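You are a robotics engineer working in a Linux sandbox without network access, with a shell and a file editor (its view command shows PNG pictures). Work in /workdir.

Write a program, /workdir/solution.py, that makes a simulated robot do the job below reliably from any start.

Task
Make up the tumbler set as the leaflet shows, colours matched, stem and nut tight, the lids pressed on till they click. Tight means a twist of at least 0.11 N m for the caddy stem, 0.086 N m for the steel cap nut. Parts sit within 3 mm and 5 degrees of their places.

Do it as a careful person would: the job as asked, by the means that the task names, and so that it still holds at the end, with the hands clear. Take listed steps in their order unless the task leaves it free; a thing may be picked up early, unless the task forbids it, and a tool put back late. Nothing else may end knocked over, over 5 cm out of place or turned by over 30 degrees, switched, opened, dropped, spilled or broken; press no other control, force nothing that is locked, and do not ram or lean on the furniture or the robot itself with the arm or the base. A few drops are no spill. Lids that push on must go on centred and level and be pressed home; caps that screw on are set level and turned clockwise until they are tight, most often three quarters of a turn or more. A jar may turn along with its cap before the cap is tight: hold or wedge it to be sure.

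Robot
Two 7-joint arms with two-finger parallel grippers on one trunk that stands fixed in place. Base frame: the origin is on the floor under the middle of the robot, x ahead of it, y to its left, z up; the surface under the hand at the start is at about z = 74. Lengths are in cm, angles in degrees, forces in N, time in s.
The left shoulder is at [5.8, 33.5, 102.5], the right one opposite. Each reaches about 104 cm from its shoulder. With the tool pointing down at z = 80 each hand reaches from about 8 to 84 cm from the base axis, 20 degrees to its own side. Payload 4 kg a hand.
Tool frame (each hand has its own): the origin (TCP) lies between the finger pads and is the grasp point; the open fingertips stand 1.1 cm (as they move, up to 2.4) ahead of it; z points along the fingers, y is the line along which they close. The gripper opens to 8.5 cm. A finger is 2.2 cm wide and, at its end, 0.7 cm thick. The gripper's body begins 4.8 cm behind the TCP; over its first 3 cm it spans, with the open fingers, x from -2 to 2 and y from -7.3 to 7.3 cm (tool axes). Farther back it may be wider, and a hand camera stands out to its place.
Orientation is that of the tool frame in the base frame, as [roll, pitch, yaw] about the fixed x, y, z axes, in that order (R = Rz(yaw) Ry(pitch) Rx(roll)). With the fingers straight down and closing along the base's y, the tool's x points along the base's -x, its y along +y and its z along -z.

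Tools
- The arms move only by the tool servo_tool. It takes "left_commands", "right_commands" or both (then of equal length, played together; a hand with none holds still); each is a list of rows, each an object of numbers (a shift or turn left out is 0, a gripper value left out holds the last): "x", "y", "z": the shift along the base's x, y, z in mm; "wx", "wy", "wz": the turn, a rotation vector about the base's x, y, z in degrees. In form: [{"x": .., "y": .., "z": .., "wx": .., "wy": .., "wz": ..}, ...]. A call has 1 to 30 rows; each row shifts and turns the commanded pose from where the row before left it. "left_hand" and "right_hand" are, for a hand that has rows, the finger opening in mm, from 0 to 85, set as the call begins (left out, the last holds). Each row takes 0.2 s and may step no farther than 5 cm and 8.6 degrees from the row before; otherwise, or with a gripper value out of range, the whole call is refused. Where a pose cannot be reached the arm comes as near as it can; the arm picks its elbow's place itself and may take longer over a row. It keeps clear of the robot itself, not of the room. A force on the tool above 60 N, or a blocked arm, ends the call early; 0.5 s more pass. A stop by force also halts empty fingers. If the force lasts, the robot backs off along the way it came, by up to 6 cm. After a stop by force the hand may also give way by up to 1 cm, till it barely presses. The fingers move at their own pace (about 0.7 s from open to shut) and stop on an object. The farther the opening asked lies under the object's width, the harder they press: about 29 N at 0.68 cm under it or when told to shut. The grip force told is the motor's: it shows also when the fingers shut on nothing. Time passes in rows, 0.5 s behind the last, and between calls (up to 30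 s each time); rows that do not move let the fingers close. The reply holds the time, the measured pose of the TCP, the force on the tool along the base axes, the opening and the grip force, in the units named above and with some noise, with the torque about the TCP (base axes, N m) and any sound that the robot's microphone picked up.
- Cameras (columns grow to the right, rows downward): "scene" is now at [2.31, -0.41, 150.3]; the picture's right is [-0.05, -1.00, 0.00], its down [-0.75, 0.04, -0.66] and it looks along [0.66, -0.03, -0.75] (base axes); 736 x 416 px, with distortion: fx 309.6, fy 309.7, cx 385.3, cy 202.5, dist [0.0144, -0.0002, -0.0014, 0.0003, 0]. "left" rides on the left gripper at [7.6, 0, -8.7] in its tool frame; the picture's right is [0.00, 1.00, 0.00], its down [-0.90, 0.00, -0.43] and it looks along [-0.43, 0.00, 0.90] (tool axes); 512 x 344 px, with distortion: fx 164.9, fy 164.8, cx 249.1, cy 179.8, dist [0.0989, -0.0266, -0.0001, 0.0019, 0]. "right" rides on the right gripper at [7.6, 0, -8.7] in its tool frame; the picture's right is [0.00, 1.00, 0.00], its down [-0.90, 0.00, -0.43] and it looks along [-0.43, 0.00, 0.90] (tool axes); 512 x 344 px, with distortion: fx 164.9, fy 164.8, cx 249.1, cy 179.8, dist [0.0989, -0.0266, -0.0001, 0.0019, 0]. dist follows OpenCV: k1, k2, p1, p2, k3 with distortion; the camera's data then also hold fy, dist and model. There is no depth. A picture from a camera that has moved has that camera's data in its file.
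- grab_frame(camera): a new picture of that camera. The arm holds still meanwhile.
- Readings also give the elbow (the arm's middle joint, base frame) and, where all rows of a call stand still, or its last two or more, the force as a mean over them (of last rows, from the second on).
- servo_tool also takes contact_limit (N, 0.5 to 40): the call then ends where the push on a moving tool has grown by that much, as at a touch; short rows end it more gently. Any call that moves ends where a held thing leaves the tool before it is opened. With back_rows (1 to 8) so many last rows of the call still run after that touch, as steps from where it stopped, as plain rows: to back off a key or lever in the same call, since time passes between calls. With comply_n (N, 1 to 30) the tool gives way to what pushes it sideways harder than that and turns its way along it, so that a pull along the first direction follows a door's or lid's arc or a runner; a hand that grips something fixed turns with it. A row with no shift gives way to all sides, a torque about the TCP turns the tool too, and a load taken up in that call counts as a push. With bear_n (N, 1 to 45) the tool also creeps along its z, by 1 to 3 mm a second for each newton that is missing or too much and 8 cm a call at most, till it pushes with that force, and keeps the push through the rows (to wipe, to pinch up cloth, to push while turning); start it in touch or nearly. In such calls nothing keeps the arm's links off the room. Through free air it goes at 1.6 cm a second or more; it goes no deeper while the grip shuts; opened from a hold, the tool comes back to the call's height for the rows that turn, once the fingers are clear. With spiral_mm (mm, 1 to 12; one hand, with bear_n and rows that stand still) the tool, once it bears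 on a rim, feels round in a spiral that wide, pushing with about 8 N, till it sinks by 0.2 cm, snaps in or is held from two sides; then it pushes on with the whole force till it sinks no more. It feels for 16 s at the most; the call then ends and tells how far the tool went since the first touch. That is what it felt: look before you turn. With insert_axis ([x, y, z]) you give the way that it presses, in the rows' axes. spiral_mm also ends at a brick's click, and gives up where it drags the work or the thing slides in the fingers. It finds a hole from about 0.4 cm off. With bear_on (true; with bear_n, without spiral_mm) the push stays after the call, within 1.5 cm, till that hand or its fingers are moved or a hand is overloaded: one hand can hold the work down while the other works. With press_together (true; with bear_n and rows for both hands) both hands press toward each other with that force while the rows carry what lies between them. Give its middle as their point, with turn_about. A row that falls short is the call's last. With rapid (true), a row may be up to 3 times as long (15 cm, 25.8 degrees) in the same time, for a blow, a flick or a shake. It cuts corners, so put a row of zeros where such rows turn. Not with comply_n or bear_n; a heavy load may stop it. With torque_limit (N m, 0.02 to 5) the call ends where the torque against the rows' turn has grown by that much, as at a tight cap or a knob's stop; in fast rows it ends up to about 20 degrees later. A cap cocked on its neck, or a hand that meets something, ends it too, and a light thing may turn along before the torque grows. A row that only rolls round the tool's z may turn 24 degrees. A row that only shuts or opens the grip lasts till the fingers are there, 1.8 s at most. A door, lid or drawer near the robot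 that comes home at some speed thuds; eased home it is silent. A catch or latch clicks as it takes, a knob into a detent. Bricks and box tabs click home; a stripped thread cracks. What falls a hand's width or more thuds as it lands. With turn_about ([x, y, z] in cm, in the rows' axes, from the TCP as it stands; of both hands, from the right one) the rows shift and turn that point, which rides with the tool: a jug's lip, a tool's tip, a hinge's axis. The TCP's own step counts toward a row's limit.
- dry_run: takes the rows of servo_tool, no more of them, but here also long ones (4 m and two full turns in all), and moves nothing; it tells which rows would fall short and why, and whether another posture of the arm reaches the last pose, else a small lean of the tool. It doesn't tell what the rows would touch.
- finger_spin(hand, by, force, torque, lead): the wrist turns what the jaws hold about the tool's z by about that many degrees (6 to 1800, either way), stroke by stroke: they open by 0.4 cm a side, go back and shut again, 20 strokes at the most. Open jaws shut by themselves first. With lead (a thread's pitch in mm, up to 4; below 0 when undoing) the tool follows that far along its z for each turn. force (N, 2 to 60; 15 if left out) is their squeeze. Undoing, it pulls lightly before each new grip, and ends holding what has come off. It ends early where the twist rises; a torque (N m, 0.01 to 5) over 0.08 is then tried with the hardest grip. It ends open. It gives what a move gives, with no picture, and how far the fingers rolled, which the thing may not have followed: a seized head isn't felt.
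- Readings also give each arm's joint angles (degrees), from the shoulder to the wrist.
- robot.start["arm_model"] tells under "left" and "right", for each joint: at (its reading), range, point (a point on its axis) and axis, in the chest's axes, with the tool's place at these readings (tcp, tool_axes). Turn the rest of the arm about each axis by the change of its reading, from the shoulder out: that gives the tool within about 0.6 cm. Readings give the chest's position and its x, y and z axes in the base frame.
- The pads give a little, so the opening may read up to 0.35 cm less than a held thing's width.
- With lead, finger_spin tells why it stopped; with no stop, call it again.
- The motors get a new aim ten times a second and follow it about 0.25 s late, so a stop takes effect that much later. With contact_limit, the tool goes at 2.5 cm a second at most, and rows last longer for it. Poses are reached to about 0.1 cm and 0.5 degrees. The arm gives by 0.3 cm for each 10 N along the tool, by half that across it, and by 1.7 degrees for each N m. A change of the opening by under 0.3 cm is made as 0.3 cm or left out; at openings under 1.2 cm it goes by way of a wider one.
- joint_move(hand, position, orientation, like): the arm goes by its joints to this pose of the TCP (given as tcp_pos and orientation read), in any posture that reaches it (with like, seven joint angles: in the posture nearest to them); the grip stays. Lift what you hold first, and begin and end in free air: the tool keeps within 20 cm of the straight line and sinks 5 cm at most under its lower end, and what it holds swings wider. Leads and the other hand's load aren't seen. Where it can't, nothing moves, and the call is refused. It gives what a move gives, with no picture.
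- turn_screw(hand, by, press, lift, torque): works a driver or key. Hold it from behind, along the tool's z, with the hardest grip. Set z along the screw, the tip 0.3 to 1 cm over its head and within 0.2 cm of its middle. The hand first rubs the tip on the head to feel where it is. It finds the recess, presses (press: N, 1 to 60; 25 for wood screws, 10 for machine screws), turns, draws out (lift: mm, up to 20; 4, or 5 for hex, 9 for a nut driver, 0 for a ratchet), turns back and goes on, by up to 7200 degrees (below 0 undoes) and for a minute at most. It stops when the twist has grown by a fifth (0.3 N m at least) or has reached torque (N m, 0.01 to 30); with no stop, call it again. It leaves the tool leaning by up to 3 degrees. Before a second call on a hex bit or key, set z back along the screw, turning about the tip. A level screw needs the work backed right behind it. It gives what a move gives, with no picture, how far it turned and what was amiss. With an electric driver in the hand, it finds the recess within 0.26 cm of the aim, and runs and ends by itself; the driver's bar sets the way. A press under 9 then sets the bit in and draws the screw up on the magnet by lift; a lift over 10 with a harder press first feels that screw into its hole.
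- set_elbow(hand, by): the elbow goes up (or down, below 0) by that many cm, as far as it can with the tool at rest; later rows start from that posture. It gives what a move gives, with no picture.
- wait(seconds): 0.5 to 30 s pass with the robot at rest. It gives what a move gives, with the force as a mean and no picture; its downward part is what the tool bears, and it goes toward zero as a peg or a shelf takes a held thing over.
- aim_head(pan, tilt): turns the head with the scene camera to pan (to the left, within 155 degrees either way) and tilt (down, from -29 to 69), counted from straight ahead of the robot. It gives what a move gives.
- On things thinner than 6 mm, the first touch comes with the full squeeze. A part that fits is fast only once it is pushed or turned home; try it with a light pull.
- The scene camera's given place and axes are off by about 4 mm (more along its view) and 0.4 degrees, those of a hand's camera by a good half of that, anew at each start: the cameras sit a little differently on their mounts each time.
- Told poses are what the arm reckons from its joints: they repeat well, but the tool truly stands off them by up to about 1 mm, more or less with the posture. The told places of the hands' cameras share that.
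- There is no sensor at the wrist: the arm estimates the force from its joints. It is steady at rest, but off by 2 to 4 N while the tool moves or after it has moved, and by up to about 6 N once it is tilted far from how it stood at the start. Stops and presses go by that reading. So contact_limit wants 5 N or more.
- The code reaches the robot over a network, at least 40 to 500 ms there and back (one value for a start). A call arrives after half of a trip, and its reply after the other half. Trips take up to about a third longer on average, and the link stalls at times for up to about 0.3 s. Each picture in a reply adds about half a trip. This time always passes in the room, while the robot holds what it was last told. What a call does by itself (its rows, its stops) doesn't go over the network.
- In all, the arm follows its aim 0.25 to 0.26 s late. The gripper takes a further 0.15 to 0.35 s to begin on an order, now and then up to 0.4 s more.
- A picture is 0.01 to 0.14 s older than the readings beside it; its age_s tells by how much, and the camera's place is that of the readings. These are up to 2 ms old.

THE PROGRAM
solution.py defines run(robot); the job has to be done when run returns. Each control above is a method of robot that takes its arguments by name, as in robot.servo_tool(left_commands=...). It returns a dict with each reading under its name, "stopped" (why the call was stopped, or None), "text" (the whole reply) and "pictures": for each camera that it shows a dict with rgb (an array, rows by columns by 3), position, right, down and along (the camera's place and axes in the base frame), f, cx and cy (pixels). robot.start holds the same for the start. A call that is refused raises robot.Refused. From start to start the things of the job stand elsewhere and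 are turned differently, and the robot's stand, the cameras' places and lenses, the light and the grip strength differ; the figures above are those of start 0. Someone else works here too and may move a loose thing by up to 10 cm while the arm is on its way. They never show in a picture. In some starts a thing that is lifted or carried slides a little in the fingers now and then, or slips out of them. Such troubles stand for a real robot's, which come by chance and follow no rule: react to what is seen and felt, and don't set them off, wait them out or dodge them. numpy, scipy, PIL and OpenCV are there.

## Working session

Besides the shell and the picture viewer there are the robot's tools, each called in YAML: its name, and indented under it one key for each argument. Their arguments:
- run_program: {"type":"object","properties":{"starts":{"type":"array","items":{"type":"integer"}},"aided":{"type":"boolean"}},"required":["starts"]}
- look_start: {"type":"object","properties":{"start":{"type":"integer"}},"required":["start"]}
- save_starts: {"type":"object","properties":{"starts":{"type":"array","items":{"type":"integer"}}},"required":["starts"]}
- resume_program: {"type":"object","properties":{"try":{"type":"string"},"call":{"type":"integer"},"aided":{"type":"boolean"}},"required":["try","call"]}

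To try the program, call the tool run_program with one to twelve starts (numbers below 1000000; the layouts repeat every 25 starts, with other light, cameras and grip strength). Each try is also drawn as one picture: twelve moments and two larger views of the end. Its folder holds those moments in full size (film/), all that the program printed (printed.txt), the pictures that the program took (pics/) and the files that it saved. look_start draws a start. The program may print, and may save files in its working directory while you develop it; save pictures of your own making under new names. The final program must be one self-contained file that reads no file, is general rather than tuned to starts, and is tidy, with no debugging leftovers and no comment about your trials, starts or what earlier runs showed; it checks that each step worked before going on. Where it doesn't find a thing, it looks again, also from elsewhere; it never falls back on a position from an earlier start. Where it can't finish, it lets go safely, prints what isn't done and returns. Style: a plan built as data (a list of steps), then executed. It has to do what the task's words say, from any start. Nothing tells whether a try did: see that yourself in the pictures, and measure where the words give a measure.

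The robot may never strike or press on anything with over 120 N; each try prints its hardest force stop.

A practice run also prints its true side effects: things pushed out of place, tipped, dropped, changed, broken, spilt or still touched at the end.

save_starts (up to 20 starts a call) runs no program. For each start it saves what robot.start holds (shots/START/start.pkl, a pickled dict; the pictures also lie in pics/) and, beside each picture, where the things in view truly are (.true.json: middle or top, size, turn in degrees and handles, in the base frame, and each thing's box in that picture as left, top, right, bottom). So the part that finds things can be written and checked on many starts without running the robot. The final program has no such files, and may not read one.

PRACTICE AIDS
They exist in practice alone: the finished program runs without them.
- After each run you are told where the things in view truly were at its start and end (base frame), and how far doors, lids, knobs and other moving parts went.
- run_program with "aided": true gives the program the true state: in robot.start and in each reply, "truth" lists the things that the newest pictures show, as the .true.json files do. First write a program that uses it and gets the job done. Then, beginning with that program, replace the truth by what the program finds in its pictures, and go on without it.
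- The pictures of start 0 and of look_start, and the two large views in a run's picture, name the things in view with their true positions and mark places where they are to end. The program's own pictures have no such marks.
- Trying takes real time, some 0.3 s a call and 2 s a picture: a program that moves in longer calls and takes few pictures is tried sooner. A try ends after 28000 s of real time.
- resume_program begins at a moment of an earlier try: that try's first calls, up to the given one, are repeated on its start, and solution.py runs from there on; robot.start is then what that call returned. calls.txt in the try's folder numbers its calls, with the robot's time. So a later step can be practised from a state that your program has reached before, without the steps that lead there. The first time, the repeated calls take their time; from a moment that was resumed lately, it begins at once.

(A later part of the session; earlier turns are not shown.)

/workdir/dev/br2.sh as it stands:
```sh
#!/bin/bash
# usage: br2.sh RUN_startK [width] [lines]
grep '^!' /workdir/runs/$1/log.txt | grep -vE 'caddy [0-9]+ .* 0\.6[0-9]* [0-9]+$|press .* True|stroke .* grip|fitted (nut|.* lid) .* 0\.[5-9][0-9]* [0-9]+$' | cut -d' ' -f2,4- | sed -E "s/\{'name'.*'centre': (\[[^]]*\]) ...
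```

```bash
cd /workdir; bash dev/br2.sh 048_start110 125 400 | awk '$1>=886 && $1<=1080'; echo; bash dev/br2.sh 048_start119 125 400 | awk '$1>=1418 && $1<=1575'
```

```text
886 DROP straw [73.27 -14.22 87.52] 0/13
887  far left straw in: the straw slipped out (on purpose)
901 study straw [73.27 -14.22 75.25] [71.75 -8.23 73.77] [-0.27 0.96 -0.03] 0.43 369 3
901 truth [71.7, -8.5, 75.1] 94
901 truth [75.1, -23.2, 81.7] 0
901 truth [75.1, -28.4, 81.7] 0
901 truth [75.1, -33.6, 81.7] 0
911 study straw [69.6 -4. 75.25] [71.97 -8.46 74.52] [-0.28 0.96 0.02] 0.3 399 3
911 truth [71.7, -8.5, 75.1] 94
911 truth [75.1, -23.2, 81.7] 0
911 truth [75.1, -28.4, 81.7] 0
911 truth [75.1, -33.6, 81.7] 0
921 study straw [80.8 -28.8 75.25] [74.56 -14.42 80.92] [0.15 -0.05 0.99] 0.21 313 3
921 truth [71.7, -8.5, 75.1] 94
921 truth [75.1, -23.2, 81.7] 0
921 truth [75.1, -28.4, 81.7] 0
921 truth [75.1, -33.6, 81.7] 0
942 study straw [76. -25.2 75.25] [75.33 -24.03 82.81] [0.03 -0.02 1. ] 0.12 177 3
942 truth [71.7, -8.5, 75.1] 94
942 truth [75.1, -23.2, 81.7] 0
942 truth [75.1, -28.4, 81.7] 0
942 truth [75.1, -33.6, 81.7] 0
957 study straw [45.6 -32. 75.25] [54.06 -15.12 75.12] [-1. 0.06 0.02] 0.11 264 3
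957 truth [71.7, -8.5, 75.1] 94
957 truth [75.1, -23.2, 81.7] 0
957 truth [75.1, -28.4, 81.7] 0
957 truth [75.1, -33.6, 81.7] 0
969 study straw [45.2 -21.6 75.25] [48.69 -18.16 76.17] [-0.14 0.97 0.2 ] 0.25 395 3
969 truth [71.7, -8.5, 75.1] 94
969 truth [75.1, -23.2, 81.7] 0
969 truth [75.1, -28.4, 81.7] 0
969 truth [75.1, -33.6, 81.7] 0
969  far left straw in: the straw is not to be found
983 study straw [73.27 -14.22 75.25] [71.8 -8.53 74.52] [-0.27 0.96 0.02] 0.58 373 3
995 study straw [71.8 -8.53 75.25] [71.78 -8.52 74.52] [-0.27 0.96 0.02] 0.5 740 6
995 truth [71.7, -8.5, 75.1] 94
995 truth [75.1, -23.2, 81.7] 0
995 truth [75.1, -28.4, 81.7] 0
995 truth [75.1, -33.6, 81.7] 0
1005 study straw [69.6 -4. 75.25] [71.95 -8.29 74.52] [0.28 -0.96 0.02] 0.4 386 3
1005 truth [71.7, -8.5, 75.1] 94
1005 truth [75.1, -23.2, 81.7] 0
1005 truth [75.1, -28.4, 81.7] 0
1005 truth [75.1, -33.6, 81.7] 0
1016 study straw [76.4 -16. 75.25] [71.93 -8.26 74.52] [0.31 -0.95 0.02] 0.49 392 3
1028 study straw [71.93 -8.26 75.25] [71.93 -8.41 74.52] [-0.3 0.95 0.02] 0.49 745 6
1028 truth [71.7, -8.5, 75.1] 94
1028 truth [75.1, -23.2, 81.7] 0
1028 truth [75.1, -28.4, 81.7] 0
1028 truth [75.1, -33.6, 81.7] 0
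1049 study straw [76. -25.2 75.25] [74.02 -15.5 84.98] [-0.03 0.08 1. ] 0.14 293 3
1049 truth [71.7, -8.5, 75.1] 94
1049 truth [75.1, -23.2, 81.7] 0
1049 truth [75.1, -28.4, 81.7] 0
1049 truth [75.1, -33.6, 81.7] 0
1065 study straw [46. -33.6 75.25] [48.9 -24.35 75.38] [-0.14 0.99 0. ] 0.14 361 3
1065 truth [71.7, -8.5, 75.1] 94
1065 truth [75.1, -23.2, 81.7] 0
1065 truth [75.1, -28.4, 81.7] 0
1065 truth [75.1, -33.6, 81.7] 0
1077 study straw [45.2 -21.6 75.25] [49.35 -18.17 75.12] [-0.07 -1. 0.02] 0.15 384 3
1077 truth [71.7, -8.5, 75.1] 94
1077 truth [75.1, -23.2, 81.7] 0
1077 truth [75.1, -28.4, 81.7] 0
1077 truth [75.1, -33.6, 81.7] 0
1077  far left straw in: the straw is not to be found

1418 . servo r {'right_hand': 20.0} [53.77, 0.22, 103.32] F [0.7, -1.7, -0.2] w 1.97 0.0 heard: thud
1418 DROP straw [53.36 0.37 96.73] 17/21
1419  near left straw in: the straw slipped out (on purpose)
1435 study straw [53.36 0.37 75.25] [49.19 -16.57 75.68] [-0.09 0.99 0.09] 0.11 347 3
1435 truth [62.5, 3.9, 83.2] 0
1435 truth [62.5, -4.9, 83.2] 1
1435 truth [53.7, -4.7, 83.2] 1
1435 truth [53.3, 1.1, 83.1] 11
1451 study straw [81.2 -17.2 75.25] [61.4 1.35 83.78] [0.58 -0.52 0.63] 0.41 77 3
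1451 truth [62.5, 3.9, 83.2] 0
1451 truth [62.5, -4.9, 83.2] 1
1451 truth [53.7, -4.7, 83.2] 1
1451 truth [53.3, 1.1, 83.1] 11
1472 study straw [76.4 -20. 75.25] [75.85 -18.77 81.7 ] [0. 0. 1.] 0.07 249 3
1472 truth [62.5, 3.9, 83.2] 0
1472 truth [62.5, -4.9, 83.2] 1
1472 truth [53.7, -4.7, 83.2] 1
1472 truth [53.3, 1.1, 83.1] 11
1483 study straw [76.4 -30.8 75.25] [70.38 -15.19 75.12] [0.99 -0.11 0.02] 0.15 305 3
1483 truth [62.5, 3.9, 83.2] 0
1483 truth [62.5, -4.9, 83.2] 1
1483 truth [53.7, -4.7, 83.2] 1
1483 truth [53.3, 1.1, 83.1] 11
1498 study straw [45.2 -3.2 75.25] [54.5 2.31 85.6 ] [0.79 0.59 -0.17] 0.25 240 3
1498 truth [62.5, 3.9, 83.2] 0
1498 truth [62.5, -4.9, 83.2] 1
1498 truth [53.7, -4.7, 83.2] 1
1498 truth [53.3, 1.1, 83.1] 11
1511 study straw [62.8 -12.8 75.25] [49.87 0.84 79.29] [-0.66 -0.29 -0.7 ] -0.03 155 3
1511 truth [62.5, 3.9, 83.2] 0
1511 truth [62.5, -4.9, 83.2] 1
1511 truth [53.7, -4.7, 83.2] 1
1511 truth [53.3, 1.1, 83.1] 11
1511  near left straw in: the straw is not to be found
1528 study straw [53.36 0.37 75.25] [48.56 7.62 80.19] [0.57 -0.31 0.76] 0.13 209 3
1528 truth [62.5, 3.9, 83.2] 0
1528 truth [62.5, -4.9, 83.2] 1
1528 truth [53.7, -4.7, 83.2] 1
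1528 truth [53.3, 1.1, 83.1] 11
1547 study straw [76.4 -25.6 75.25] [76.51 -24.63 82.18] [-0.09 0.01 1. ] 0.13 363 3
1547 truth [62.5, 3.9, 83.2] 0
1547 truth [62.5, -4.9, 83.2] 1
1547 truth [53.7, -4.7, 83.2] 1
1547 truth [53.3, 1.1, 83.1] 11
1561 study straw [45.2 -3.2 75.25] [54.49 2.34 85.55] [0.79 0.59 -0.17] 0.19 234 3
1561 truth [62.5, 3.9, 83.2] 0
1561 truth [62.5, -4.9, 83.2] 1
1561 truth [53.7, -4.7, 83.2] 1
1561 truth [53.3, 1.1, 83.1] 11
1574 study straw [62.8 -12.8 75.25] [53.31 -8.52 74.67] [-1. 0.04 -0.04] 0.2 197 3
1574 truth [62.5, 3.9, 83.2] 0
1574 truth [62.5, -4.9, 83.2] 1
1574 truth [53.7, -4.7, 83.2] 1
1574 truth [53.3, 1.1, 83.1] 11
1574  near left straw in: the straw is not to be found
```

```bash
cd /workdir; cat src/50_bench.py; grep -n "^def \|^class " src/20_vision.py
```

```text
# ----------------------------------------------------------------------------------------------
# What is known of the table
# ----------------------------------------------------------------------------------------------

class Bench:
    """The caddy, the trays and the parts, where they were last seen; a part that is not found has no pose."""

    def __init__(self):
        self.caddy, self.trays = Caddy(None), {}
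        self.parts = [Part(kind, colour) for kind in ("tumbler", "boot", "lid") for colour in COLOURS]
        self.parts += [Part("stem", "wood"), Part("grip", "brown")] + [Part("holder", "wood") for _ in COLOURS]
        self.parts += [Part("straw", "steel") for _ in COLOURS] + [Part("nut", "steel"), Part("pin", "steel")]

    def of_kind(self, kind):
        return [part for part in self.parts if part.kind == kind]

    def part(self, kind, colour=None):
        return next(part for part in self.of_kind(kind) if colour in (None, part.colour))

    def things(self, *but):
        return [thing for thing in [self.caddy] + self.parts if thing.pose is not None and thing not in but]

    def loose(self, *but):
        """The parts that stand or lie about."""
        return self.things(self.caddy, *self.caddy.parts, *but)

    def lost(self):
        return [part for part in self.parts if part.pose is None and part.last_seen is not None]

    def coloured(self):
        """Everything that accounts for some colour in a picture."""
        rims = [Band("wood", tray.place(square_outline(TRAY_HALF, 0.8)), TRAY_RIM - TABLE) for tray in self.trays.values()]
        return self.things() + self.caddy.bands + rims

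    def room(self, *but):
        return Room(self.things(*but), list(self.trays.values()), self.caddy)

    def fill_stands(self):
        """As the kit comes, a straw stands in each holder and the stem on a pin."""
        for straw, holder in zip(self.of_kind("straw"), self.of_kind("holder")):
            straw.pose = holder.pose
        self.part("pin").pose = self.part("stem").pose

    def search(self, view):
        """Look anywhere in a view for the coloured parts that have not been seen yet."""
        unseen = [part for part in self.parts if part.pose is None and part.last_seen is None and part.colour in TINTS]
        spot_all(view, unseen, list(self.trays.values()), self.things())

    def glinting(self, view):
        """The pose in which the nut seems to stand, or None."""
        pose, score = spot(view, self.part("nut"), list(self.trays.values()), self.things())
        return pose if score > 0.8 else None

    def patches(self, view, part):
        """The places that have much of the part's colour to spare, those near where it was last seen first."""
        places = grid(*WORK_AREA, [TRAY_RIM])
        chart = from_above(view, colour_chart(view, part, self.coloured()), TRAY_RIM + 0.5)
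        amount = cv2.GaussianBlur(chart, (0, 0), 1.0 + part.shape.radius).ravel()
        amount *= (places[:, 0] < LEAFLET_FRONT) & (abs(places[:, 1] - self.caddy.pose.pos[1]) < TABLE_HALF - 5)
        if part.last_seen is not None:
            amount *= 1 - flat(places - part.last_seen) / 80
        while amount.max() > 0.25:
            place = places[amount.argmax()]
            amount[flat(places - place) < 3 + part.shape.height / 2] = 0
            yield place

    def likely_places(self, view, part):
        """Where a lost part may be, to judge by a view.

        Steel shows badly, so it is also sought under the place where it was last seen; the nut may only glint. The stem
        does not show on the caddy.
        """
        places = list(islice(self.patches(view, part), 2))
        if part.colour == "steel" and part.last_seen is not None:
            places.insert(0 if part.kind == "straw" else 1, np.r_[part.last_seen[:2], TRAY_RIM])
        if part.kind == "nut" and (pose := self.glinting(view)):
            places.insert(1, np.r_[pose.pos[:2], TRAY_RIM])
        return places + [self.caddy.pose.pos] * (part.kind == "stem")

    def nut_places(self, near):
        """Where the nut may rest near a place: on the table or a flat part, or high up on the grip or its thread."""
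        if near[2] > CADDY_TOP + 5:
            places = grid(steps(2.1, 0.15), steps(2.1, 0.15), [0]) + near
            places[flat(places - near) < 1.1] = near + UP * FITTINGS["nut"].proud
            return places
        places = grid(steps(3.6, 0.15), steps(3.6, 0.15), [0]) + near
        places[:, 2] = self.room().floor(places, 0.0)
        for other in self.loose():
            if other.kind in ("lid", "grip"):
                places[flat(places - other.middle) < other.shape.radius, 2] = other.middle[2] + other.shape.height / 2
        return places

    def measure_fallen(self, views, part, place, guess):
        """The best fit of a part that lies in any way near a place."""
        room = self.room()
        if part.kind == "straw":
            return measure_straw(views, part, place, guess, room)
        if part.kind == "nut":
            return measure_nut(views, part, self.nut_places(place), room.things)
        poses = poses_by_colour(views, part, self.coloured(), place) + [guess]
        if part.kind == "stem" and flat(place - self.caddy.pose.pos) < CADDY_HALF:
            poses += poses_by_edges([view.without(self.caddy.bands[-1:]) for view in views], part, self.caddy.pose.pos)
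        return at_rest(views, part, measure_anyhow(views, part, poses, room.things), room)

    def spot_near(self, view, part, within):
        """Where a standing part shows best near its place, how well, and the other things that count in the view."""
        others = [thing for thing in self.things(part) if flat(thing.pose.pos - part.pose.pos) > 1.0]
        return *spot(view, part, list(self.trays.values()), others, part.pose.pos, within), others

    def sighted(self, view, part, within=1.2, needed=0.55):
        """How well the outline of a standing part fits near its place, where it is then put; 0 if it does not show."""
        pose, score, others = self.spot_near(view, part, within)
        if not score > needed:
            return 0.0
        fit = measure([view], part, pose, others=others, search=0.6)
        part.pose = fit.pose if fit.good else pose
        return max(fit.support, 0.01)

    def note_moves(self, view, *but):
        """Follow any coloured part that a view shows to have left its place; one near by that has gone is lost."""
        for part in self.loose(*but):
            if part.colour in TINTS and part.kind != "holder" and not part.studied:
                score = self.spot_near(view, part, 1.2)[1]
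                if score < 0.2 and not self.sighted(view, part, 11.0, 0.8):
                    LOG("gone?", part.name, round(score, 2), round(flat(part.pose.pos - view.eye)), low=True)
                    if part.colour in COLOURS and flat(part.pose.pos - view.eye) < 20:
                        part.lose()

    def caddy_sighted(self, view):
        """Whether the caddy, with what is fitted to it, shows at or near its place; if so it is measured anew."""
        caddy, others = self.caddy, self.loose()
        for shift, step, swing in ((0.3, 0.1, 2), (1.8, 0.2, 24)):
            near = steps(shift, step)
            changes = grid(near, near, [0], [0], [0], steps(swing, 2))
            fit = measure([view], caddy, best_match([view], caddy, caddy.pose, changes, others=others)[0], LYING_FLAT, others)
            LOG("caddy", len(caddy.parts), fit.pose.pos - caddy.pose.pos, round(fit.pose.yaw, 1), round(fit.support, 2), fit.points, low=fit.support < 0.7)
            caddy.missed = not (fit.support > np.interp(len(caddy.parts), [3, 4, 10], [0.75, 0.6, 0.5]) and fit.points > 40)
            if not caddy.missed:
                caddy.move_to(fit.pose)
                break
        return not caddy.missed

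    def knocked_out(self, view, part):
        """Whether a fitted part's colour is gone from its seat while the caddy is in its place; if so it is lost."""
        share = colour_share(view, part, self.things(part))
        LOG("base", part.name, round(share, 2), low=not share > 0.6)
        if not share < 0.3:
            return False
        pose = part.pose
        self.caddy.parts.remove(part)
        part.lose()
        if self.caddy_sighted(view):
            return True
        part.pose = pose
        self.caddy.parts.append(part)
        return False
5:class View:
158:class Freedom:
174:class Fit:
185:def best_match(views, thing, pose, changes, freedom=STANDING, others=()):
198:def solve(misfit, weights, values, spread, rounds=4):
209:class Tracing:
230:def measure(views, thing, start, freedom=STANDING, others=(), search=0.0):
243:def measure_mount(views, caddy):
273:def from_above(view, layer, height):
278:def find_square(chart, inside, outside, height, yaws):
294:def find_caddy(view):
308:def ring_colours(view, caddy):
318:def find_tray(view, caddy, outward):
329:def floor_at(places, trays):
337:def probes(kind):
359:def glint(view, feet, free):
370:def likeness(view, part, feet, free):
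394:def spot(view, part, trays, others, around=None, within=1.2):
415:def spot_all(view, parts, trays, others):
432:def colour_chart(view, part, others):
443:def frames_along(axes):
449:def coloured_faces(part):
464:def poses_by_colour(views, part, others, around):
502:def poses_by_edges(views, part, place):
512:def measure_near(views, part, pose, shift, swing, others):
521:def measure_anyhow(views, part, poses, others):
533:def at_rest(views, part, fit, room):
546:def hole_shows(views, pose, shifts, others):
558:def shines(views, middles, others):
565:def measure_nut(views, nut, places, others):
595:def straw_chart(view, things):
607:def straw_evidence(view, chart, tips, axes):
623:def white_spots(views, charts, place, others):
639:def measure_straw(views, straw, place, guess, room):
668:def between_pads(part, tool, spread):
675:def measure_foot(view, straw, lid):
696:def end_facing(view, part):
703:def top_is_open(views, part, others):
716:def colour_share(view, part, others):
```

```bash
cd /workdir; sed -n 1,95p src/40_room.py; cat dev/t_straw.py; sed -n 1,40p dev/t_straw_data.py
```

```text
# ----------------------------------------------------------------------------------------------
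# Keeping clear of things
# ----------------------------------------------------------------------------------------------

LEAFLET = grid([LEAFLET_FRONT], np.arange(-24.0, 22, 2), np.arange(2.0, 36, 2)) @ [[1, 0, 0], [0, 1, 0], [0.3, 0, 1]] + UP * TABLE
WIDE_BERTH = 1.8
STANCE_METRIC = np.array([1, 1, 1, 0.12, 0.25, 0.25])


class Room:
    """What a hand has to keep clear of: points on the things that stand about, and the surfaces under them."""

    def __init__(self, things, trays, caddy):
        self.things, self.trays, self.caddy = things, trays, caddy
        rims = [tray.place(square_outline(TRAY_HALF, 0.8)) for tray in trays]
        self.points = np.concatenate([thing.skin() for thing in things] + rims + [LEAFLET])

    def floor(self, places, margin=0.3):
        """The height of the surface under each place, with the caddy taken to be wider by a margin."""
        heights = floor_at(places, self.trays)
        if self.caddy.pose:
            local = self.caddy.pose.local(places)
            heights[abs(local[:, :2]).max(axis=1) < CADDY_HALF + margin] = CADDY_TOP
            heights[flat(abs(local) - WELLS[0]) < WELL_RADIUS - 0.3] = CADDY_TOP - WELL_DEPTH
        return heights

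    def hand_gap(self, stance, width):
        """How far the hand is from the nearest thing (3 at most), and how high above the surface under it."""
        pose, boxes = stance.pose, hand_boxes(width)
        points = pose.local(self.points)
        points = points[np.all((points > boxes.min(axis=(0, 1)) - 3) & (points < boxes.max(axis=(0, 1)) + 3), axis=1)]
        outside = np.maximum(np.maximum(boxes[:, 0] - points[:, None], points[:, None] - boxes[:, 1]), 0)
        corners = pose.place(hand_corners(width))
        return np.linalg.norm(outside, axis=2).min(initial=3.0), np.min(corners[:, 2] - self.floor(corners))

    def part_gap(self, part):
        """How far a part is from the nearest thing or surface."""
        points = part.pose.local(self.points)
        gaps = [np.hypot(np.maximum(flat(points) - radius, 0),
                         np.maximum(abs(points[:, 2] - (top + bottom) / 2) - (top - bottom) / 2, 0)).min()
                for radius, bottom, top in part.shape.sections]
        rims = np.concatenate(part.hulls(0))
        return min(*gaps, np.min(rims[:, 2] - self.floor(rims)))

    def admits(self, part, views):
        """Whether a part can be where it was measured: over the table, not sunk into it, and largely in view."""
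        keel = np.array([part.pose.place(UP * z) - UP * radius * flat(part.pose.axis)
                         for radius, *ends in part.shape.sections for z in np.linspace(*ends, 8)])
        shown = np.concatenate([view.shows(part.skin(), self.things) for view in views])
        sunk = np.max(self.floor(keel, -0.6) - keel[:, 2])
        return TABLE_FRONT - 2 < part.middle[0] < LEAFLET_FRONT + 1 and sunk < 0.55 and shown.mean() > 0.35

    def bears(self, part, feet, axes):
        """For each foot place and axis, whether a slender part would rest there: upright, or held up on both halves."""
        stations = (feet[:, None] + axes[:, None] * np.linspace(0.2, part.shape.height - 0.2, 17)[:, None]).reshape(-1, 3)
        free = (stations[:, 2] > self.floor(stations, -0.5) - 0.1) & (stations[:, 0] < LEAFLET_FRONT)
        nearest = KDTree(self.points).query(stations, distance_upper_bound=1.1)[0]
        held = ((stations[:, 2] < self.floor(stations) + 1.0) | (nearest < 1.1)).reshape(-1, 17)
        return free.reshape(-1, 17).all(axis=1) & held[:, :9].any(axis=1) & (held[:, 8:].any(axis=1) | (axes[:, 2] > 0.98))

    def gap(self, hand, stance):
        """How far a hand, with what it holds, would be from everything."""
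        gaps = self.hand_gap(stance, hand.width)
        return min(*gaps, self.part_gap(replace(hand.load, pose=stance.pose @ hand.hold)) if hand.load else 3.0)

    def in_sight(self, points, eye):
        """The share of the points that nothing hides from the eye."""
        return 1 - np.mean(np.any([thing.blocks(thing.pose.local(points), thing.pose.local(eye), 0.0)
                                   for thing in self.things], axis=0))

    def route(self, hand, start, goal):
        """The corners of a free way between two stances, or None.

        An empty hand likes to travel high; a loaded one keeps low and over the table, where a fall does least harm. The
        berth widens away from the ends; more slowly, if a load is not to be got out of a narrow place otherwise.
        """
        chain = hand.chain
        swing = chain.outward * (chain.roll(start) - chain.roll(goal))
        ends = (start, replace(goal, azimuth=start.azimuth + swing + wrap(goal.azimuth - start.azimuth - swing)))
        gaps = [self.gap(hand, end) for end in ends]
        least_ease = min(0.0, chain.ease(start) - 0.1)
        nearest = min(TABLE_FRONT + 3.5, start.pos[0] - 0.5, goal.pos[0] - 0.5) if hand.load else 35.0

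        def free(stance):
            apart = [np.linalg.norm((stance.values - end.values) * STANCE_METRIC) for end in ends]
            berth = min(WIDE_BERTH, *(gap - 0.2 + widening * way for gap, way in zip(gaps, apart)))
            return (stance.pos[0] > nearest and chain.ease(stance) > least_ease
                    and (abs(chain.roll(stance)) < 168 or apart[0] < 1.5) and self.gap(hand, stance) > berth)

        def burden(stance):
            strain = 1 + 0.2 * max(2 - chain.ease(stance), 0)
            if hand.load:
                return strain + 0.04 * (stance.pos[2] - TABLE) + 0.15 * max(TABLE_FRONT + 9 - stance.pos[0], 0)
import sys; sys.path.insert(0,'/workdir/dev')
from lib import *
rows=pickle.load(open('/tmp/straw_rows.pkl','rb')); seen={}; todo=[]
for i,r in enumerate(rows):
    near=[t for t in r['truth'] if flat(r['place']-t['centre'])<11 and t['centre'][2]>70]
    key=(r['run'],tuple(tuple(t['centre']) for t in near) or tuple((r['place']//8).tolist()))
    seen[key]=seen.get(key,0)+1; q=rows[i-1]
    if q['run']==r['run'] and flat(q['mid']-r['place'])<0.05: r['ns']=q['ns'][-3:]+r['ns']
    if seen[key]<=(2 if near else 1): todo.append((r,near))
part=int(sys.argv[1]); out=[]
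for r,near in todo[part::2]:
    vs=[saved(f"runs/{r['run']}/v{n:03d}.pkl") for n in r['ns']]; b=vs[-1][1]['bench']; vs=[v for v,_ in vs]; t=time.time()
    p=Part('straw','steel'); f=b.measure_fallen(vs,p,r['place'],Pose(r['place'])); p.pose=f.pose
    out.append(dict(run=r['run'],ns=r['ns'],near=len(near),sup=f.support,pose=f.pose,mid=p.middle,adm=b.room().admits(p,vs),e=min([np.linalg.norm(p.middle-t_['centre']) for t_ in r['truth']] or [99]),t=time.time()-t))
dump(out,f'/tmp/straw_out{part}.pkl')
# dataset: all looks while a straw is astray, with its true pose
import sys; sys.path.insert(0,'/workdir/dev')
from lib import *
import os,re
def true_axis(t):
    y,k=np.radians([t['yaw'],t['tilt']]); return y,k
rows=[]
for run in ['043_start11']+[f'044_start{i}' for i in range(8)]:
    fs=sorted(int(f[1:-4]) for f in os.listdir('runs/'+run) if f[0]=='v' and f.endswith('.pkl'))
    for l in open(f'runs/{run}/log.txt'):
        m=re.match(r'! (\d+) \d+ study straw \[(.*?)\] \[(.*?)\] \[(.*?)\] (\S+) (\d+) (\d)',l)
        if m:
            n=int(m[1]); k=int(m[7]); ns=[f for f in fs if f<=n][-k:]
            d=undump(f'runs/{run}/v{ns[-1]:03d}.pkl'); tr={}
            for q in ns:
                for t in undump(f'runs/{run}/v{q:03d}.pkl')['truth'] or []:
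                    if 'straw' in t['name'] and t['tilt']>3: tr[tuple(t['centre'])]=t
            rows.append(dict(run=run,ns=ns,place=np.array(m[2].split(),float),mid=np.array(m[3].split(),float),axis=np.array(m[4].split(),float),sup=float(m[5]),truth=list(tr.values())))
pickle.dump(rows,open('/tmp/straw_rows.pkl','wb'))
print(len(rows))
for r in rows:
    for t in r['truth']:
        if np.linalg.norm(r['mid']-t['centre'])<0.3 and r['sup']>.7: print(r['run'],r['ns'][-1],r['axis'],round(bearing_of(r['axis'])),t['yaw'],t['tilt'],t['centre'])
```

```bash
cd /workdir; sed -n 1,242p src/20_vision.py
```

```text
# ----------------------------------------------------------------------------------------------
# Pictures
# ----------------------------------------------------------------------------------------------

class View:
    """One picture with its camera. `mount` corrects the told camera pose; `hand` is (tool pose, opening)."""

    def __init__(self, picture, mount=None, hand=None, balance=None):
        self.image = picture["rgb"].astype(np.float32)
        left, _, right = np.linalg.svd(np.array([picture["right"], picture["down"], picture["along"]], float).T)
        self.told = Pose(np.array(picture["position"], float), left @ right)
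        self.pose = self.told @ mount if mount else self.told
        self.focal = np.array([picture["f"], picture.get("fy", picture["f"])])
        self.centre = np.array([picture["cx"], picture["cy"]])
        self.lens = np.array(picture.get("dist", np.zeros(5)), float)
        self.hand = hand
        self.smooth = cv2.GaussianBlur(self.image, (0, 0), 0.7)
        greys = self.read(self.smooth, grid(np.arange(46.0, 84), np.arange(-55.0, 50), [TABLE]))
        greys = greys[(greys.min(axis=1) > 45) & (np.ptp(greys, axis=1) < 0.3 * greys.max(axis=1))]
        if len(greys) < 20:
            greys = np.full((1, 3), 120.0)
        self.balance = np.median(greys / greys.mean(axis=1, keepdims=True), axis=0) if balance is None else balance
        self.hsv = cv2.cvtColor((self.smooth / self.balance / np.median(greys)).astype(np.float32), cv2.COLOR_RGB2HSV)
        soft = cv2.GaussianBlur(self.image, (0, 0), 1.0)
        self.slopes = [cv2.Sobel(soft, cv2.CV_32F, 1 - k, k, scale=0.125) for k in (0, 1)]

    @property
    def eye(self):
        return self.pose.pos

    def project(self, points):
        """The pixels of points; those far outside the lens's field land outside the picture."""
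        local = self.pose.local(points)
        plane = local[..., :2] / np.maximum(local[..., 2:], 1e-3)
        x, y = plane[..., 0], plane[..., 1]
        square = np.minimum(x * x + y * y, 3.6)
        k1, k2, p1, p2, k3 = self.lens
        radial = 1 + square * (k1 + square * (k2 + square * k3))
        tangential = np.stack([2 * p1 * x * y + p2 * (square + 2 * x * x),
                               2 * p2 * x * y + p1 * (square + 2 * y * y)], axis=-1)
        bent = plane * radial[..., None] + np.where(square[..., None] < 3.6, tangential, 0)
        return np.clip(bent * self.focal + self.centre, -1e4, 1e4)

    @staticmethod
    def sample(image, pixels, method=cv2.INTER_LINEAR):
        """The image's values at an array of pixels."""
        listed = np.asarray(pixels, np.float32).reshape(-1, 2)
        padded = np.concatenate([listed, np.zeros((1024 - len(listed) % 1024, 2), np.float32)])
        values = cv2.remap(image, padded.reshape(-1, 1024, 2), None, method)
        return values.reshape(-1, *image.shape[2:])[:len(listed)].reshape(pixels.shape[:-1] + image.shape[2:])

    def read(self, image, points):
        return self.sample(image, self.project(points))

    def tint(self, colour):
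        """For each pixel, from 0 to 1, how well it has that colour."""
        share = np.ones(self.hsv.shape[:2], np.float32)
        for channel, ((low, high), ramp) in enumerate(zip(TINTS[colour], (5.0, 0.1, 0.15))):
            value = self.hsv[..., channel]
            share *= np.clip(np.minimum(value - low, high - value) / ramp + 0.5, 0, 1)
        return share

    def contrasts(self):
        """For each dull pixel, by what share it is lighter, and by how much it is paler, than its surroundings."""
        vivid, bright = (np.clip(100 * self.hsv[..., channel], 0, 255).astype(np.uint8) for channel in (1, 2))
        usual_vivid, usual_bright = (cv2.medianBlur(layer, 31).astype(np.float32) for layer in (vivid, bright))
        return (vivid < 45) * (bright - usual_bright) / (usual_bright + 10), (vivid < 45) * (usual_vivid - vivid) / 100

    def highlights(self):
        """For each pixel, from 0 to 1, how white it shines."""
        return np.clip(self.contrasts()[0] / 0.2 - 0.6, 0, 1) * (self.hsv[..., 1] < 0.3)

    def steel(self):
        """Likewise for steel, which mirrors what is round it: it stands out in any way, mostly near a highlight."""
        lighter, paler = self.contrasts()
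        near_highlight = cv2.dilate(self.highlights(), np.ones((9, 9)))
        return np.clip(np.maximum(abs(lighter), paler) / 0.12 - 1, 0, 1) * (0.6 + 0.4 * near_highlight)

    def shows(self, points, others=(), margin=0.15):
        """Which of the points lie in the picture, hidden neither by the gripper nor by the other things."""
        listed = points.reshape(-1, 3)
        pixels = self.project(listed)
        shown = np.all((pixels > 3) & (pixels < np.array(self.image.shape[1::-1]) - 4), axis=1)
        if self.hand:
            tool, width = self.hand
            eye = tool.local(self.eye)
            rays = tool.local(listed) - eye
            rays = np.where(abs(rays) < 1e-6, 1e-6, rays)
            for low, high in hand_boxes(width)[:-3]:
                first, second = (low - 0.08 - eye) / rays, (high + 0.08 - eye) / rays
                enter, leave = np.minimum(first, second).max(axis=1), np.maximum(first, second).min(axis=1)
                shown &= ~((enter < leave) & (enter < 1.05) & (leave > 0))
        for other in others:
            shown &= ~other.blocks(other.pose.local(listed), other.pose.local(self.eye), margin)
        return shown.reshape(points.shape[:-1])

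    def unexplained(self, others, margin=0.3):
        """For each pixel, 1 where it shows neither the gripper nor one of the other things."""
        hulls = [hull for other in others for hull in other.hulls(margin)]
        if self.hand:
            tool, width = self.hand
            hulls += [tool.place(grid(*np.linspace(low - 0.1, high + 0.1, 4).T))
                      for low, high in hand_boxes(width)[:-5]]
        mask = np.ones(self.image.shape[:2], np.float32)
        for hull in hulls:
            hull = hull[self.pose.local(hull)[:, 2] > 1.0]
            if len(hull) > 2:
                cv2.fillConvexPoly(mask, cv2.convexHull(np.rint(self.project(hull)).astype(np.int32)), 0.0)
        return mask

    def on_table(self):
        """For each pixel, 1 where it looks at the table in front of the leaflet."""
        along = steps(TABLE_HALF + 10, 2)
        border = np.concatenate([grid([TABLE_FRONT + 0.5], along, [TABLE]), grid([LEAFLET_FRONT], along[::-1], [TABLE])])
        return cv2.fillPoly(np.zeros(self.image.shape[:2], np.float32), [self.project(border).astype(np.int32)], 1.0)

    def without(self, others):
        """The view, blind to the edges within the other things."""
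        view = copy(self)
        view.slopes = [slope * self.unexplained(others)[..., None] for slope in self.slopes]
        return view

    def edges(self, thing, pose, others):
        """The visible outline of a thing: points in its own frame, their pixels and the normals there."""
        points, tangents = thing.outline(pose.local(self.eye))
        shown = self.shows(pose.place(points), others)
        points, tangents = points[shown], tangents[shown]
        pixels = self.project(pose.place(points))
        along = unit(self.project(pose.place(points + 0.01 * tangents)) - pixels)
        return points, pixels, along[:, ::-1] * [1, -1]

    def edge_strength(self, pixels, normals):
        """From 0 to 1, how strong an edge runs through each pixel, across its normal."""
        across = sum(self.sample(slope, pixels) * normals[..., k:k + 1] for k, slope in enumerate(self.slopes))
        strength = np.linalg.norm(across, axis=-1)
        return strength / (strength + 14.0)

    def trace(self, pixels, normals, reach):
        """The strongest edge within reach of each pixel along its normal: where it is, and a weight for it."""
        offsets = steps(reach + 1.5, 0.25)
        profiles = self.sample(self.image, pixels[:, None] + offsets[:, None] * normals[:, None], cv2.INTER_CUBIC)
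        slope = 4 * np.linalg.norm(gaussian_filter1d(profiles, 2.4, axis=1, order=1, mode="nearest"), axis=2)
        before, middle, after = slope[:, :-2], slope[:, 1:-1], slope[:, 2:]
        offsets = offsets[1:-1]
        peaks = (middle > before) & (middle >= after) & (abs(offsets) <= reach)
        merit = peaks * middle * np.exp(-0.5 * (offsets / reach) ** 2)
        best = (np.arange(len(pixels)), merit.argmax(axis=1))
        bend = np.minimum(before[best] - 2 * middle[best] + after[best], -1e-6)
        found = offsets[best[1]] + np.clip(0.125 * (before[best] - after[best]) / bend, -0.25, 0.25)
        return pixels + found[:, None] * normals, np.clip((middle[best] - 5) / 20, 0, 1) * peaks[best]


# ----------------------------------------------------------------------------------------------
# Measuring things by their edges
# ----------------------------------------------------------------------------------------------

@dataclass
class Freedom:
    """How a pose may change: about a pivot in the thing, by shifts and turns along `axes`, with these spreads."""
    spread: tuple
    axes: np.ndarray = field(default_factory=lambda: np.eye(3))
    pivot: np.ndarray = field(default_factory=lambda: np.zeros(3))

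    def apply(self, pose, change):
        rot = turn(self.axes @ change[3:]) @ pose.rot
        return Pose(pose.place(self.pivot) + self.axes @ change[:3] - rot @ self.pivot, rot)


STANDING = Freedom((2, 2, 0.001, 0.001, 0.001, 0.001))
LYING_FLAT = Freedom((2, 2, 0.001, 0.001, 0.001, 10))


@dataclass
class Fit:
    """A measured pose, with the share of the visible outline that lies on edges and how many points that has."""
    pose: Pose
    support: float
    points: int

    @property
    def good(self):
        return self.support > 0.45 and self.points >= 20


def best_match(views, thing, pose, changes, freedom=STANDING, others=()):
    """Of the given changes to a pose, the pose whose outline lies best on edges, and how well."""
    turns = Rotation.from_rotvec(changes[:, 3:] @ freedom.axes.T, degrees=True).as_matrix()
    total, count = np.zeros(len(changes)), 0
    for view in views:
        points, _, normals = view.edges(thing, pose, others)
        arms = (points - freedom.pivot) @ pose.rot.T
        moved = arms @ turns.transpose(0, 2, 1) + (pose.place(freedom.pivot) + changes[:, :3] @ freedom.axes.T)[:, None]
        total += view.edge_strength(view.project(moved), normals).sum(axis=1)
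        count += len(points)
    return freedom.apply(pose, changes[total.argmax()]), total.max() / max(count, 1)


def solve(misfit, weights, values, spread, rounds=4):
    """Robust least squares of misfits in pixels, with values that are expected near zero."""
    for _ in range(rounds):
        now = misfit(values)
        slopes = np.stack([(misfit(values + 1e-3 * step) - now) / 1e-3 for step in np.eye(len(values))], axis=1)
        trust = weights / (1 + (now / 0.5) ** 2)
        values = values - np.linalg.solve(slopes.T @ (slopes * trust[:, None]) + np.diag(spread ** -2.0),
                                          slopes.T @ (now * trust) + values / spread ** 2)
    return values


class Tracing:
    """The edges that were found near a thing's outline in each of some views, at a pose for each."""

    def __init__(self, views, poses, thing, others, reach):
        self.views, self.outlines, weights = views, [], []
        for view, pose in zip(views, poses):
            points, pixels, normals = view.edges(thing, pose, others)
            found, weight = view.trace(pixels, normals, reach)
            self.outlines.append((points, found, normals))
            weights.append(weight)
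        self.weights = np.concatenate(weights)

    def misfit(self, pose):
        return np.concatenate([np.sum((view.project(pose.place(points)) - found) * normals, axis=1)
                               for view, (points, found, normals) in zip(self.views, self.outlines)])

    def fit(self, pose):
        on_edges = (abs(self.misfit(pose)) < 0.8) & (self.weights > 0.1)
        return Fit(pose, float(on_edges.sum() / max(len(on_edges), 1)), len(on_edges))


def measure(views, thing, start, freedom=STANDING, others=(), search=0.0):
    """Fit a thing's outline to the edges in the views, starting within `search` of a pose."""
    if search:
        near = steps(search, max(0.08, search / 12))
        start = best_match(views, thing, start, grid(near, near, [0], [0], [0], [0]), STANDING, others)[0]
    values = np.zeros(6)
    for reach in (2.5, 1.5, 1.25):
        tracing = Tracing(views, [freedom.apply(start, values)] * len(views), thing, others, reach)
        values = solve(lambda trial: tracing.misfit(freedom.apply(start, trial)), tracing.weights, values,
                       np.array(freedom.spread, float))
    return tracing.fit(freedom.apply(start, values))
```

```bash
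cd /workdir; sed -n 500,545p src/20_vision.py; sed -n 593,694p src/20_vision.py; cat dev/lib.py /tmp/g1.py; grep -n '"straw"' -A3 src/10_head.py
```

```text
def poses_by_edges(views, part, place):
    """The few poses in which a slender part that lies level across a place has its outline best on edges, either way round."""
    slides, found = grid([0], steps(CADDY_HALF, 0.2), steps(6, 2), [0], [0], [0]), []
    for azimuth in range(0, 180, 2):
        pose = part.shape.resting(place, azimuth, 90)
        found.append(best_match(views, part, pose, slides, replace(STANDING, axes=pose.rot)))
    parts = [replace(part, pose=pose) for pose, _ in sorted(found, key=lambda entry: -entry[1])[:4]]
    return [pose for lying in parts for pose in (lying.pose, lying.flipped)]


def measure_near(views, part, pose, shift, swing, others):
    """The fit of a part's outline from a pose that may be off by about a shift and a swing, in any way."""
    random = np.random.default_rng(0)
    for scale in (0.5, 0.2):
        freedom = Freedom((shift, shift, shift, swing, swing, 0.001), pose.rot, UP * part.shape.height / 2)
        pose = best_match(views, part, pose, random.normal(size=(1500, 6)) * freedom.spread * scale, freedom, others)[0]
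    return measure(views, part, pose, freedom, others)


def measure_anyhow(views, part, poses, others):
    """The best fit of a part's outline from any of some rough poses."""
    half, fits = part.shape.height / 2, []
    for pose in poses:
        if part.shape.slender:
            slides = grid(steps(0.3, 0.1), steps(0.3, 0.1), steps(half * flat(pose.axis), 0.2), [0], [0], [0])
            pose = best_match(views, part, pose, slides, replace(STANDING, axes=pose.rot), others)[0]
        fits.append(measure_near(views, part, pose, 0.5, 25 / max(half, part.shape.radius), others))
        LOG("   any", fits[-1].pose.place(UP * half), fits[-1].pose.axis, round(fits[-1].support, 2), fits[-1].points)
    return max(fits, key=lambda fit: fit.points * (fit.support - 0.45))


def at_rest(views, part, fit, room):
    """The fit of a part that rests squarely on a level surface, if that suits the views as well as a free fit; else that."""
    pivot = UP * part.shape.height / 2
    middle, fits = fit.pose.place(pivot), [replace(fit, support=fit.support - 0.08)]
    lying = [(swing, part.shape.lying) for swing in range(0, 360, 180 if part.shape.slender else 30)]
    for swing, tilt in [(0, 0), (0, 180)] + lying:
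        pose = part.shape.resting(np.r_[middle[:2], room.floor(middle[None], 0.0)], bearing_of(fit.pose.axis) + swing, tilt)
        if abs(pose.place(pivot) - middle)[2] < 0.7:
            fits.append(measure(views, part, pose, replace(LYING_FLAT, pivot=pivot), room.things, search=0.3))
    best = max(fits, key=lambda each: each.support * min(each.points / max(fit.points, 1) + 0.1, 1))
    return fit if best is fits[0] else best




def straw_chart(view, things):
    """For each pixel: how white it is, how grey, its brightness, and whether one of the things should colour it."""
    _, vivid, bright = view.hsv.transpose(2, 0, 1)
    table = view.read(view.hsv, grid(np.arange(46.0, 82), np.arange(-55.0, 50), [TABLE]))
    table = np.percentile(np.append(table[(table[:, 1] < 0.2) & (table[:, 2] > 0.4), 2], 1.0), 80)
    free = view.unexplained([thing for thing in things if thing.colour == "steel"])
    coloured = 1 - cv2.dilate(view.unexplained([thing for thing in things if thing.colour != "steel"], 0.0), np.ones((5, 5)))
    white = np.clip((bright / table - 1.05 + 0.45 * coloured) / 0.2, 0, 1) * np.clip((0.2 - vivid) / 0.06, 0, 1)
    return np.dstack([white * free * np.maximum(view.on_table(), coloured), np.clip((0.36 - vivid) / 0.12, 0, 1) * free,
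                      np.log(bright + 0.1), coloured]).astype(np.float32)


def straw_evidence(view, chart, tips, axes):
    """For each place of a straw's tip and way of its axis, how well a view shows a white tip, and a thin grey tube."""
    def read(along, aside):
        offsets = axes[:, None, None] * np.reshape(along, (-1, 1, 1)) + across[:, None, None] * np.reshape(aside, (-1, 1))
        return np.moveaxis(view.read(chart, tips[:, None, None] + offsets), -1, 0)

    across = unit(np.cross(axes, view.eye - tips))
    tip_mask = np.array([[-0.7, 1, 1, -0.7]] * 3 + [[0, -0.9, -0.9, 0]]) / 6
    tip = np.sum(read([-1.0, 0, 1.0, 2.2], [-0.9, -0.35, 0.35, 0.9])[0] * tip_mask, axis=(1, 2))
    _, grey, bright, coloured = read(-np.arange(1.9, STRAW_TIP, 0.9), [-0.75, -0.2, 0, 0.2, 0.75])
    flanks = bright[..., ::4] * grey[..., ::4] + bright[..., ::-4] * (1 - grey[..., ::4])
    ridge = np.sqrt(np.prod(bright[..., 1:4, None] - flanks[..., None, :], axis=-1).max(axis=2, initial=0.0))
    line = np.maximum(ridge / (ridge + 0.12) * grey[..., ::4].mean(axis=2), 0.7 * coloured[..., 2])
    return np.maximum(tip, 0), np.mean(line * grey[..., 1:4].mean(axis=2), axis=1)


def white_spots(views, charts, place, others):
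    """The points near a place, away from the steel among the other things, that show most as a white spot."""
    points = grid(steps(17, 0.35), steps(17, 0.35), np.arange(TABLE + 0.55, TABLE + 16, 0.35)) + place * [1, 1, 0]
    points, votes = points[points[:, 0] < LEAFLET_FRONT - 0.5], 0.0
    for other in others:
        if other.colour == "steel":
            points = points[np.linalg.norm(points - other.pose.place(UP * (other.shape.height - 1)), axis=1) > 2.2]
    for view, chart in zip(views, charts):
        blobs = cv2.morphologyEx(chart[..., 0], cv2.MORPH_OPEN, np.ones((3, 3)))
        votes += view.read(cv2.GaussianBlur(blobs, (0, 0), 2.0) - 0.7 * cv2.GaussianBlur(blobs, (0, 0), 9.0), points)
    points = points[np.argsort(-votes)[:4000]]
    while len(points):
        yield points[0]
        points = points[np.linalg.norm(points - points[0], axis=1) > 1.3]


def measure_straw(views, straw, place, guess, room):
    """The best fit of a straw that rests near a place; its support counts the tip's and the tube's shades too.

    From each white spot, random poses that have their tip there are bred from the best so far.
    """
    def evidence(tips, axes):
        return np.mean([straw_evidence(view, chart, tips, axes) for view, chart in zip(views, charts)], axis=0)

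    random, charts, rough = np.random.default_rng(0), [straw_chart(view, room.things) for view in views], []
    for tip in islice(white_spots(views, charts, place, room.things), 10):
        axes = unit(random.normal(size=(9000, 3)) * np.array([[1, 1, 1], [1, 1, 0.2]])[np.arange(9000) % 2])
        tips = tip + random.normal(0, 0.25, axes.shape)
        for scatter in (0.4, 0.3, 0.2, 0.12, 0.06, 0.0):
            resting, scores = room.bears(straw, tips - STRAW_TIP * axes, axes), np.zeros(len(axes))
            scores[resting] = evidence(tips[resting], axes[resting]).prod(axis=0)
            best = np.repeat(np.argsort(-scores)[:8], 50)
            tips = tips[best] + random.normal(0, scatter, (len(best), 3))
            axes = unit(axes[best] + random.normal(0, scatter / 10, (len(best), 3)))
        rough.append((-scores.max(), len(rough), Pose(tips[0] - STRAW_TIP * axes[0], frames_along(axes[0]))))
    fits = []
    for pose in [pose for *_, pose in sorted(rough)[:5]] + [guess]:
        fit = at_rest(views, straw, measure_near(views, straw, pose, 0.4, 2.5, room.things), room)
        tip, tube = evidence(fit.pose.place([UP * STRAW_TIP]), fit.pose.axis[None])[:, 0]
        resting = room.bears(straw, fit.pose.pos[None], fit.pose.axis[None])[0]
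        fits.append(replace(fit, support=fit.support + 0.75 * tip + 0.3 * tube - (0.35 if resting else 0.65)))
        LOG("   straw", fit.pose.place(UP * 7.1), fit.pose.axis, round(fit.support, 2), fit.points, round(tip, 2), round(tube, 2), resting)
    return max(fits, key=lambda fit: fit.support * min(fit.points / 40, 1))


def between_pads(part, tool, spread):
    """The freedom of a held part: along the pads, across them and along its axis, and in tilt about the TCP."""
    across = tool.rot[:, 1]
    axes = np.array([np.cross(across, part.pose.axis), across, part.pose.axis]).T
    return Freedom(spread + (0.001,), axes, UP * part.pose.local(tool.pos)[2])


def measure_foot(view, straw, lid):
    """The pose of a held straw, swung about the pads, in which it best covers the dull streak that it makes on a lid."""
    def cover(pose):
        hidden = straw.blocks(pose.local(points), pose.local(view.eye), 0.0)
        return votes[hidden].sum() - 0.3 * np.linalg.norm(pose.pos - straw.pose.pos)

    across = steps(2, 0.08)
    spots = grid(across, across, [lid.shape.height])
    points, on_lid = lid.pose.place(spots), abs(flat(spots) - 1.3) < 0.7
    shades = view.read(view.smooth / view.balance + 1, points)
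    shades = shades / shades.sum(axis=1, keepdims=True) - 1 / 3
    usual = np.median(shades[on_lid], axis=0)
    dull = on_lid * (1 - shades @ usual / (usual @ usual + 1e-6))
    votes = on_lid * (dull - np.maximum(maximum_filter(dull.reshape(len(across), -1), 13).ravel() / 2, 0.15))
    pose, freedom = straw.pose, between_pads(straw, view.hand[0], (0,) * 5)
    for scale in (1, 0.2):
        swings = scale * grid([0], [0], [0], steps(4, 0.5), steps(12, 1), [0])
        pose = max((freedom.apply(pose, swing) for swing in swings), key=cover)
    return pose

import glob, json, pickle, sys, time
import numpy as np
from PIL import Image, ImageDraw
exec(''.join(open(f).read() for f in sorted(glob.glob('/workdir/src/[0-8]*.py'))),globals())
def LOG(*a,low=False):
    if VERBOSE[0]: print(*a)
VERBOSE=[0]
np.set_printoptions(precision=2,suppress=True,linewidth=170)
def pic(f):
    if f.endswith('.pkl'): return pickle.load(open(f,'rb'))
    p=json.load(open(f[:-4]+'.json')); p['rgb']=np.array(Image.open(f).convert('RGB')); return p
NOM=Pose(np.array([7.58,0,-8.7]),np.array([[0,1,0],[-0.9028,0,-0.43],[-0.43,0,0.9028]]).T)
def handview(f,mount=None,width=8.5):
    p=pic(f); v=View(p,mount); v.hand=(v.told@NOM.inverse(),width); return v
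def truth(s):
    th={}
    for c in ['scene','left','right']:
        for t in json.load(open(f'/workdir/shots/{s%25}/pics/000_{c}.true.json'))['things']:
            th[(t['name'],tuple(t['centre']))]=t
    out={}
    for (n,c),t in th.items():
        w=n.split(); k={'tumbler caddy':'caddy','steel straw':'straw','round caddy grip':'grip'}.get(n) or w[0]+' '+w[-1]
        out.setdefault(k,[]).append(np.array([c[0],c[1],t['foot_top_z'][0],t['yaw']]))
    return out
def draw(view,items,scale=3,box=None):
    im=Image.fromarray(view.image.astype(np.uint8)); im=im.resize((im.width*scale,im.height*scale),Image.BICUBIC); d=ImageDraw.Draw(im); allp=[]
    for thing,pose,others in items:
        _,px,_=view.edges(thing,pose,others); allp.append(px)
        for u,v in (px+.5)*scale: d.rectangle([u-.5,v-.5,u+.5,v+.5],fill=(255,0,0))
    if isinstance(box,str):
        a=np.concatenate(allp)
        if not len(a): return im
        box=np.r_[a.min(0)-12,a.max(0)+12]
    return im.crop(tuple(int(b*scale) for b in box)) if box is not None else im
def sheet(ims,out,cols,cell=None):
    if cell: 
        ims=[m.resize((max(1,int(m.width*min(cell/m.width,cell/m.height))),max(1,int(m.height*min(cell/m.width,cell/m.height)))),Image.LANCZOS) for m in ims]
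    w=max(m.width for m in ims);h=max(m.height for m in ims); W=Image.new('RGB',(w*cols,h*((len(ims)+cols-1)//cols)))
    for i,m in enumerate(ims): W.paste(m,((i%cols)*w,(i//cols)*h))
    W.save(out)
KINDS = ('Room','Hand','Job', 'Bench', 'Arm', 'Link', 'Chain', 'Pose', 'Part', 'Caddy', 'Stance', 'View', 'Band')
class _U(pickle.Unpickler):
    def persistent_load(self, n): return None if n == 'robot' else globals()[n]
def undump(name): return _U(open(name,'rb')).load()
def saved(f):
    d=undump(f); v=View(d['pic'],d['mount'],d['hand'],d['balance']); return v,d

class _P(pickle.Pickler):
    def persistent_id(self, o):
        if isinstance(o, type) and globals().get(o.__name__) is o and o.__name__ in KINDS: return o.__name__
def dump(o, name):
    with open(name, 'wb') as f: _P(f).dump(o)
import sys,re,os; sys.path.insert(0,'/workdir/dev')
from lib import *
ims=[]
for a in sys.argv[1:]:
    r,n=a.split(':'); fs=sorted(glob.glob(f'/workdir/runs/{r}/v*.pkl'),key=lambda f:abs(int(re.findall(r'v(\d+)',f)[-1])-int(n)))
    v,d=saved(fs[0]); b=d['bench']
    im=draw(v,[(p,p.pose,b.things(p)) for p in b.things()],1) if os.environ.get('M') else Image.fromarray(v.image.astype(np.uint8))
    im=im.resize((720,484)); ImageDraw.Draw(im).text((3,3),r+' '+os.path.basename(fs[0]),fill=(255,255,0)); ims.append(im)
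sheet(ims,'/tmp/a.png',2)
76:    "straw": Shape(((0.4, 0, 11.6), (0.6, 11.6, 14.2)), ((0.4, 0), (0.6, 11.6), (0.6, 14.2), (0.3, 14.2)), lying=89.0),
77-    "holder": Shape(((1.1, 0, 3.4),), ((1.1, 0), (1.1, 3.4))),
78-    "pin": Shape(((0.35, 0, 1.1),)),
79-}
```

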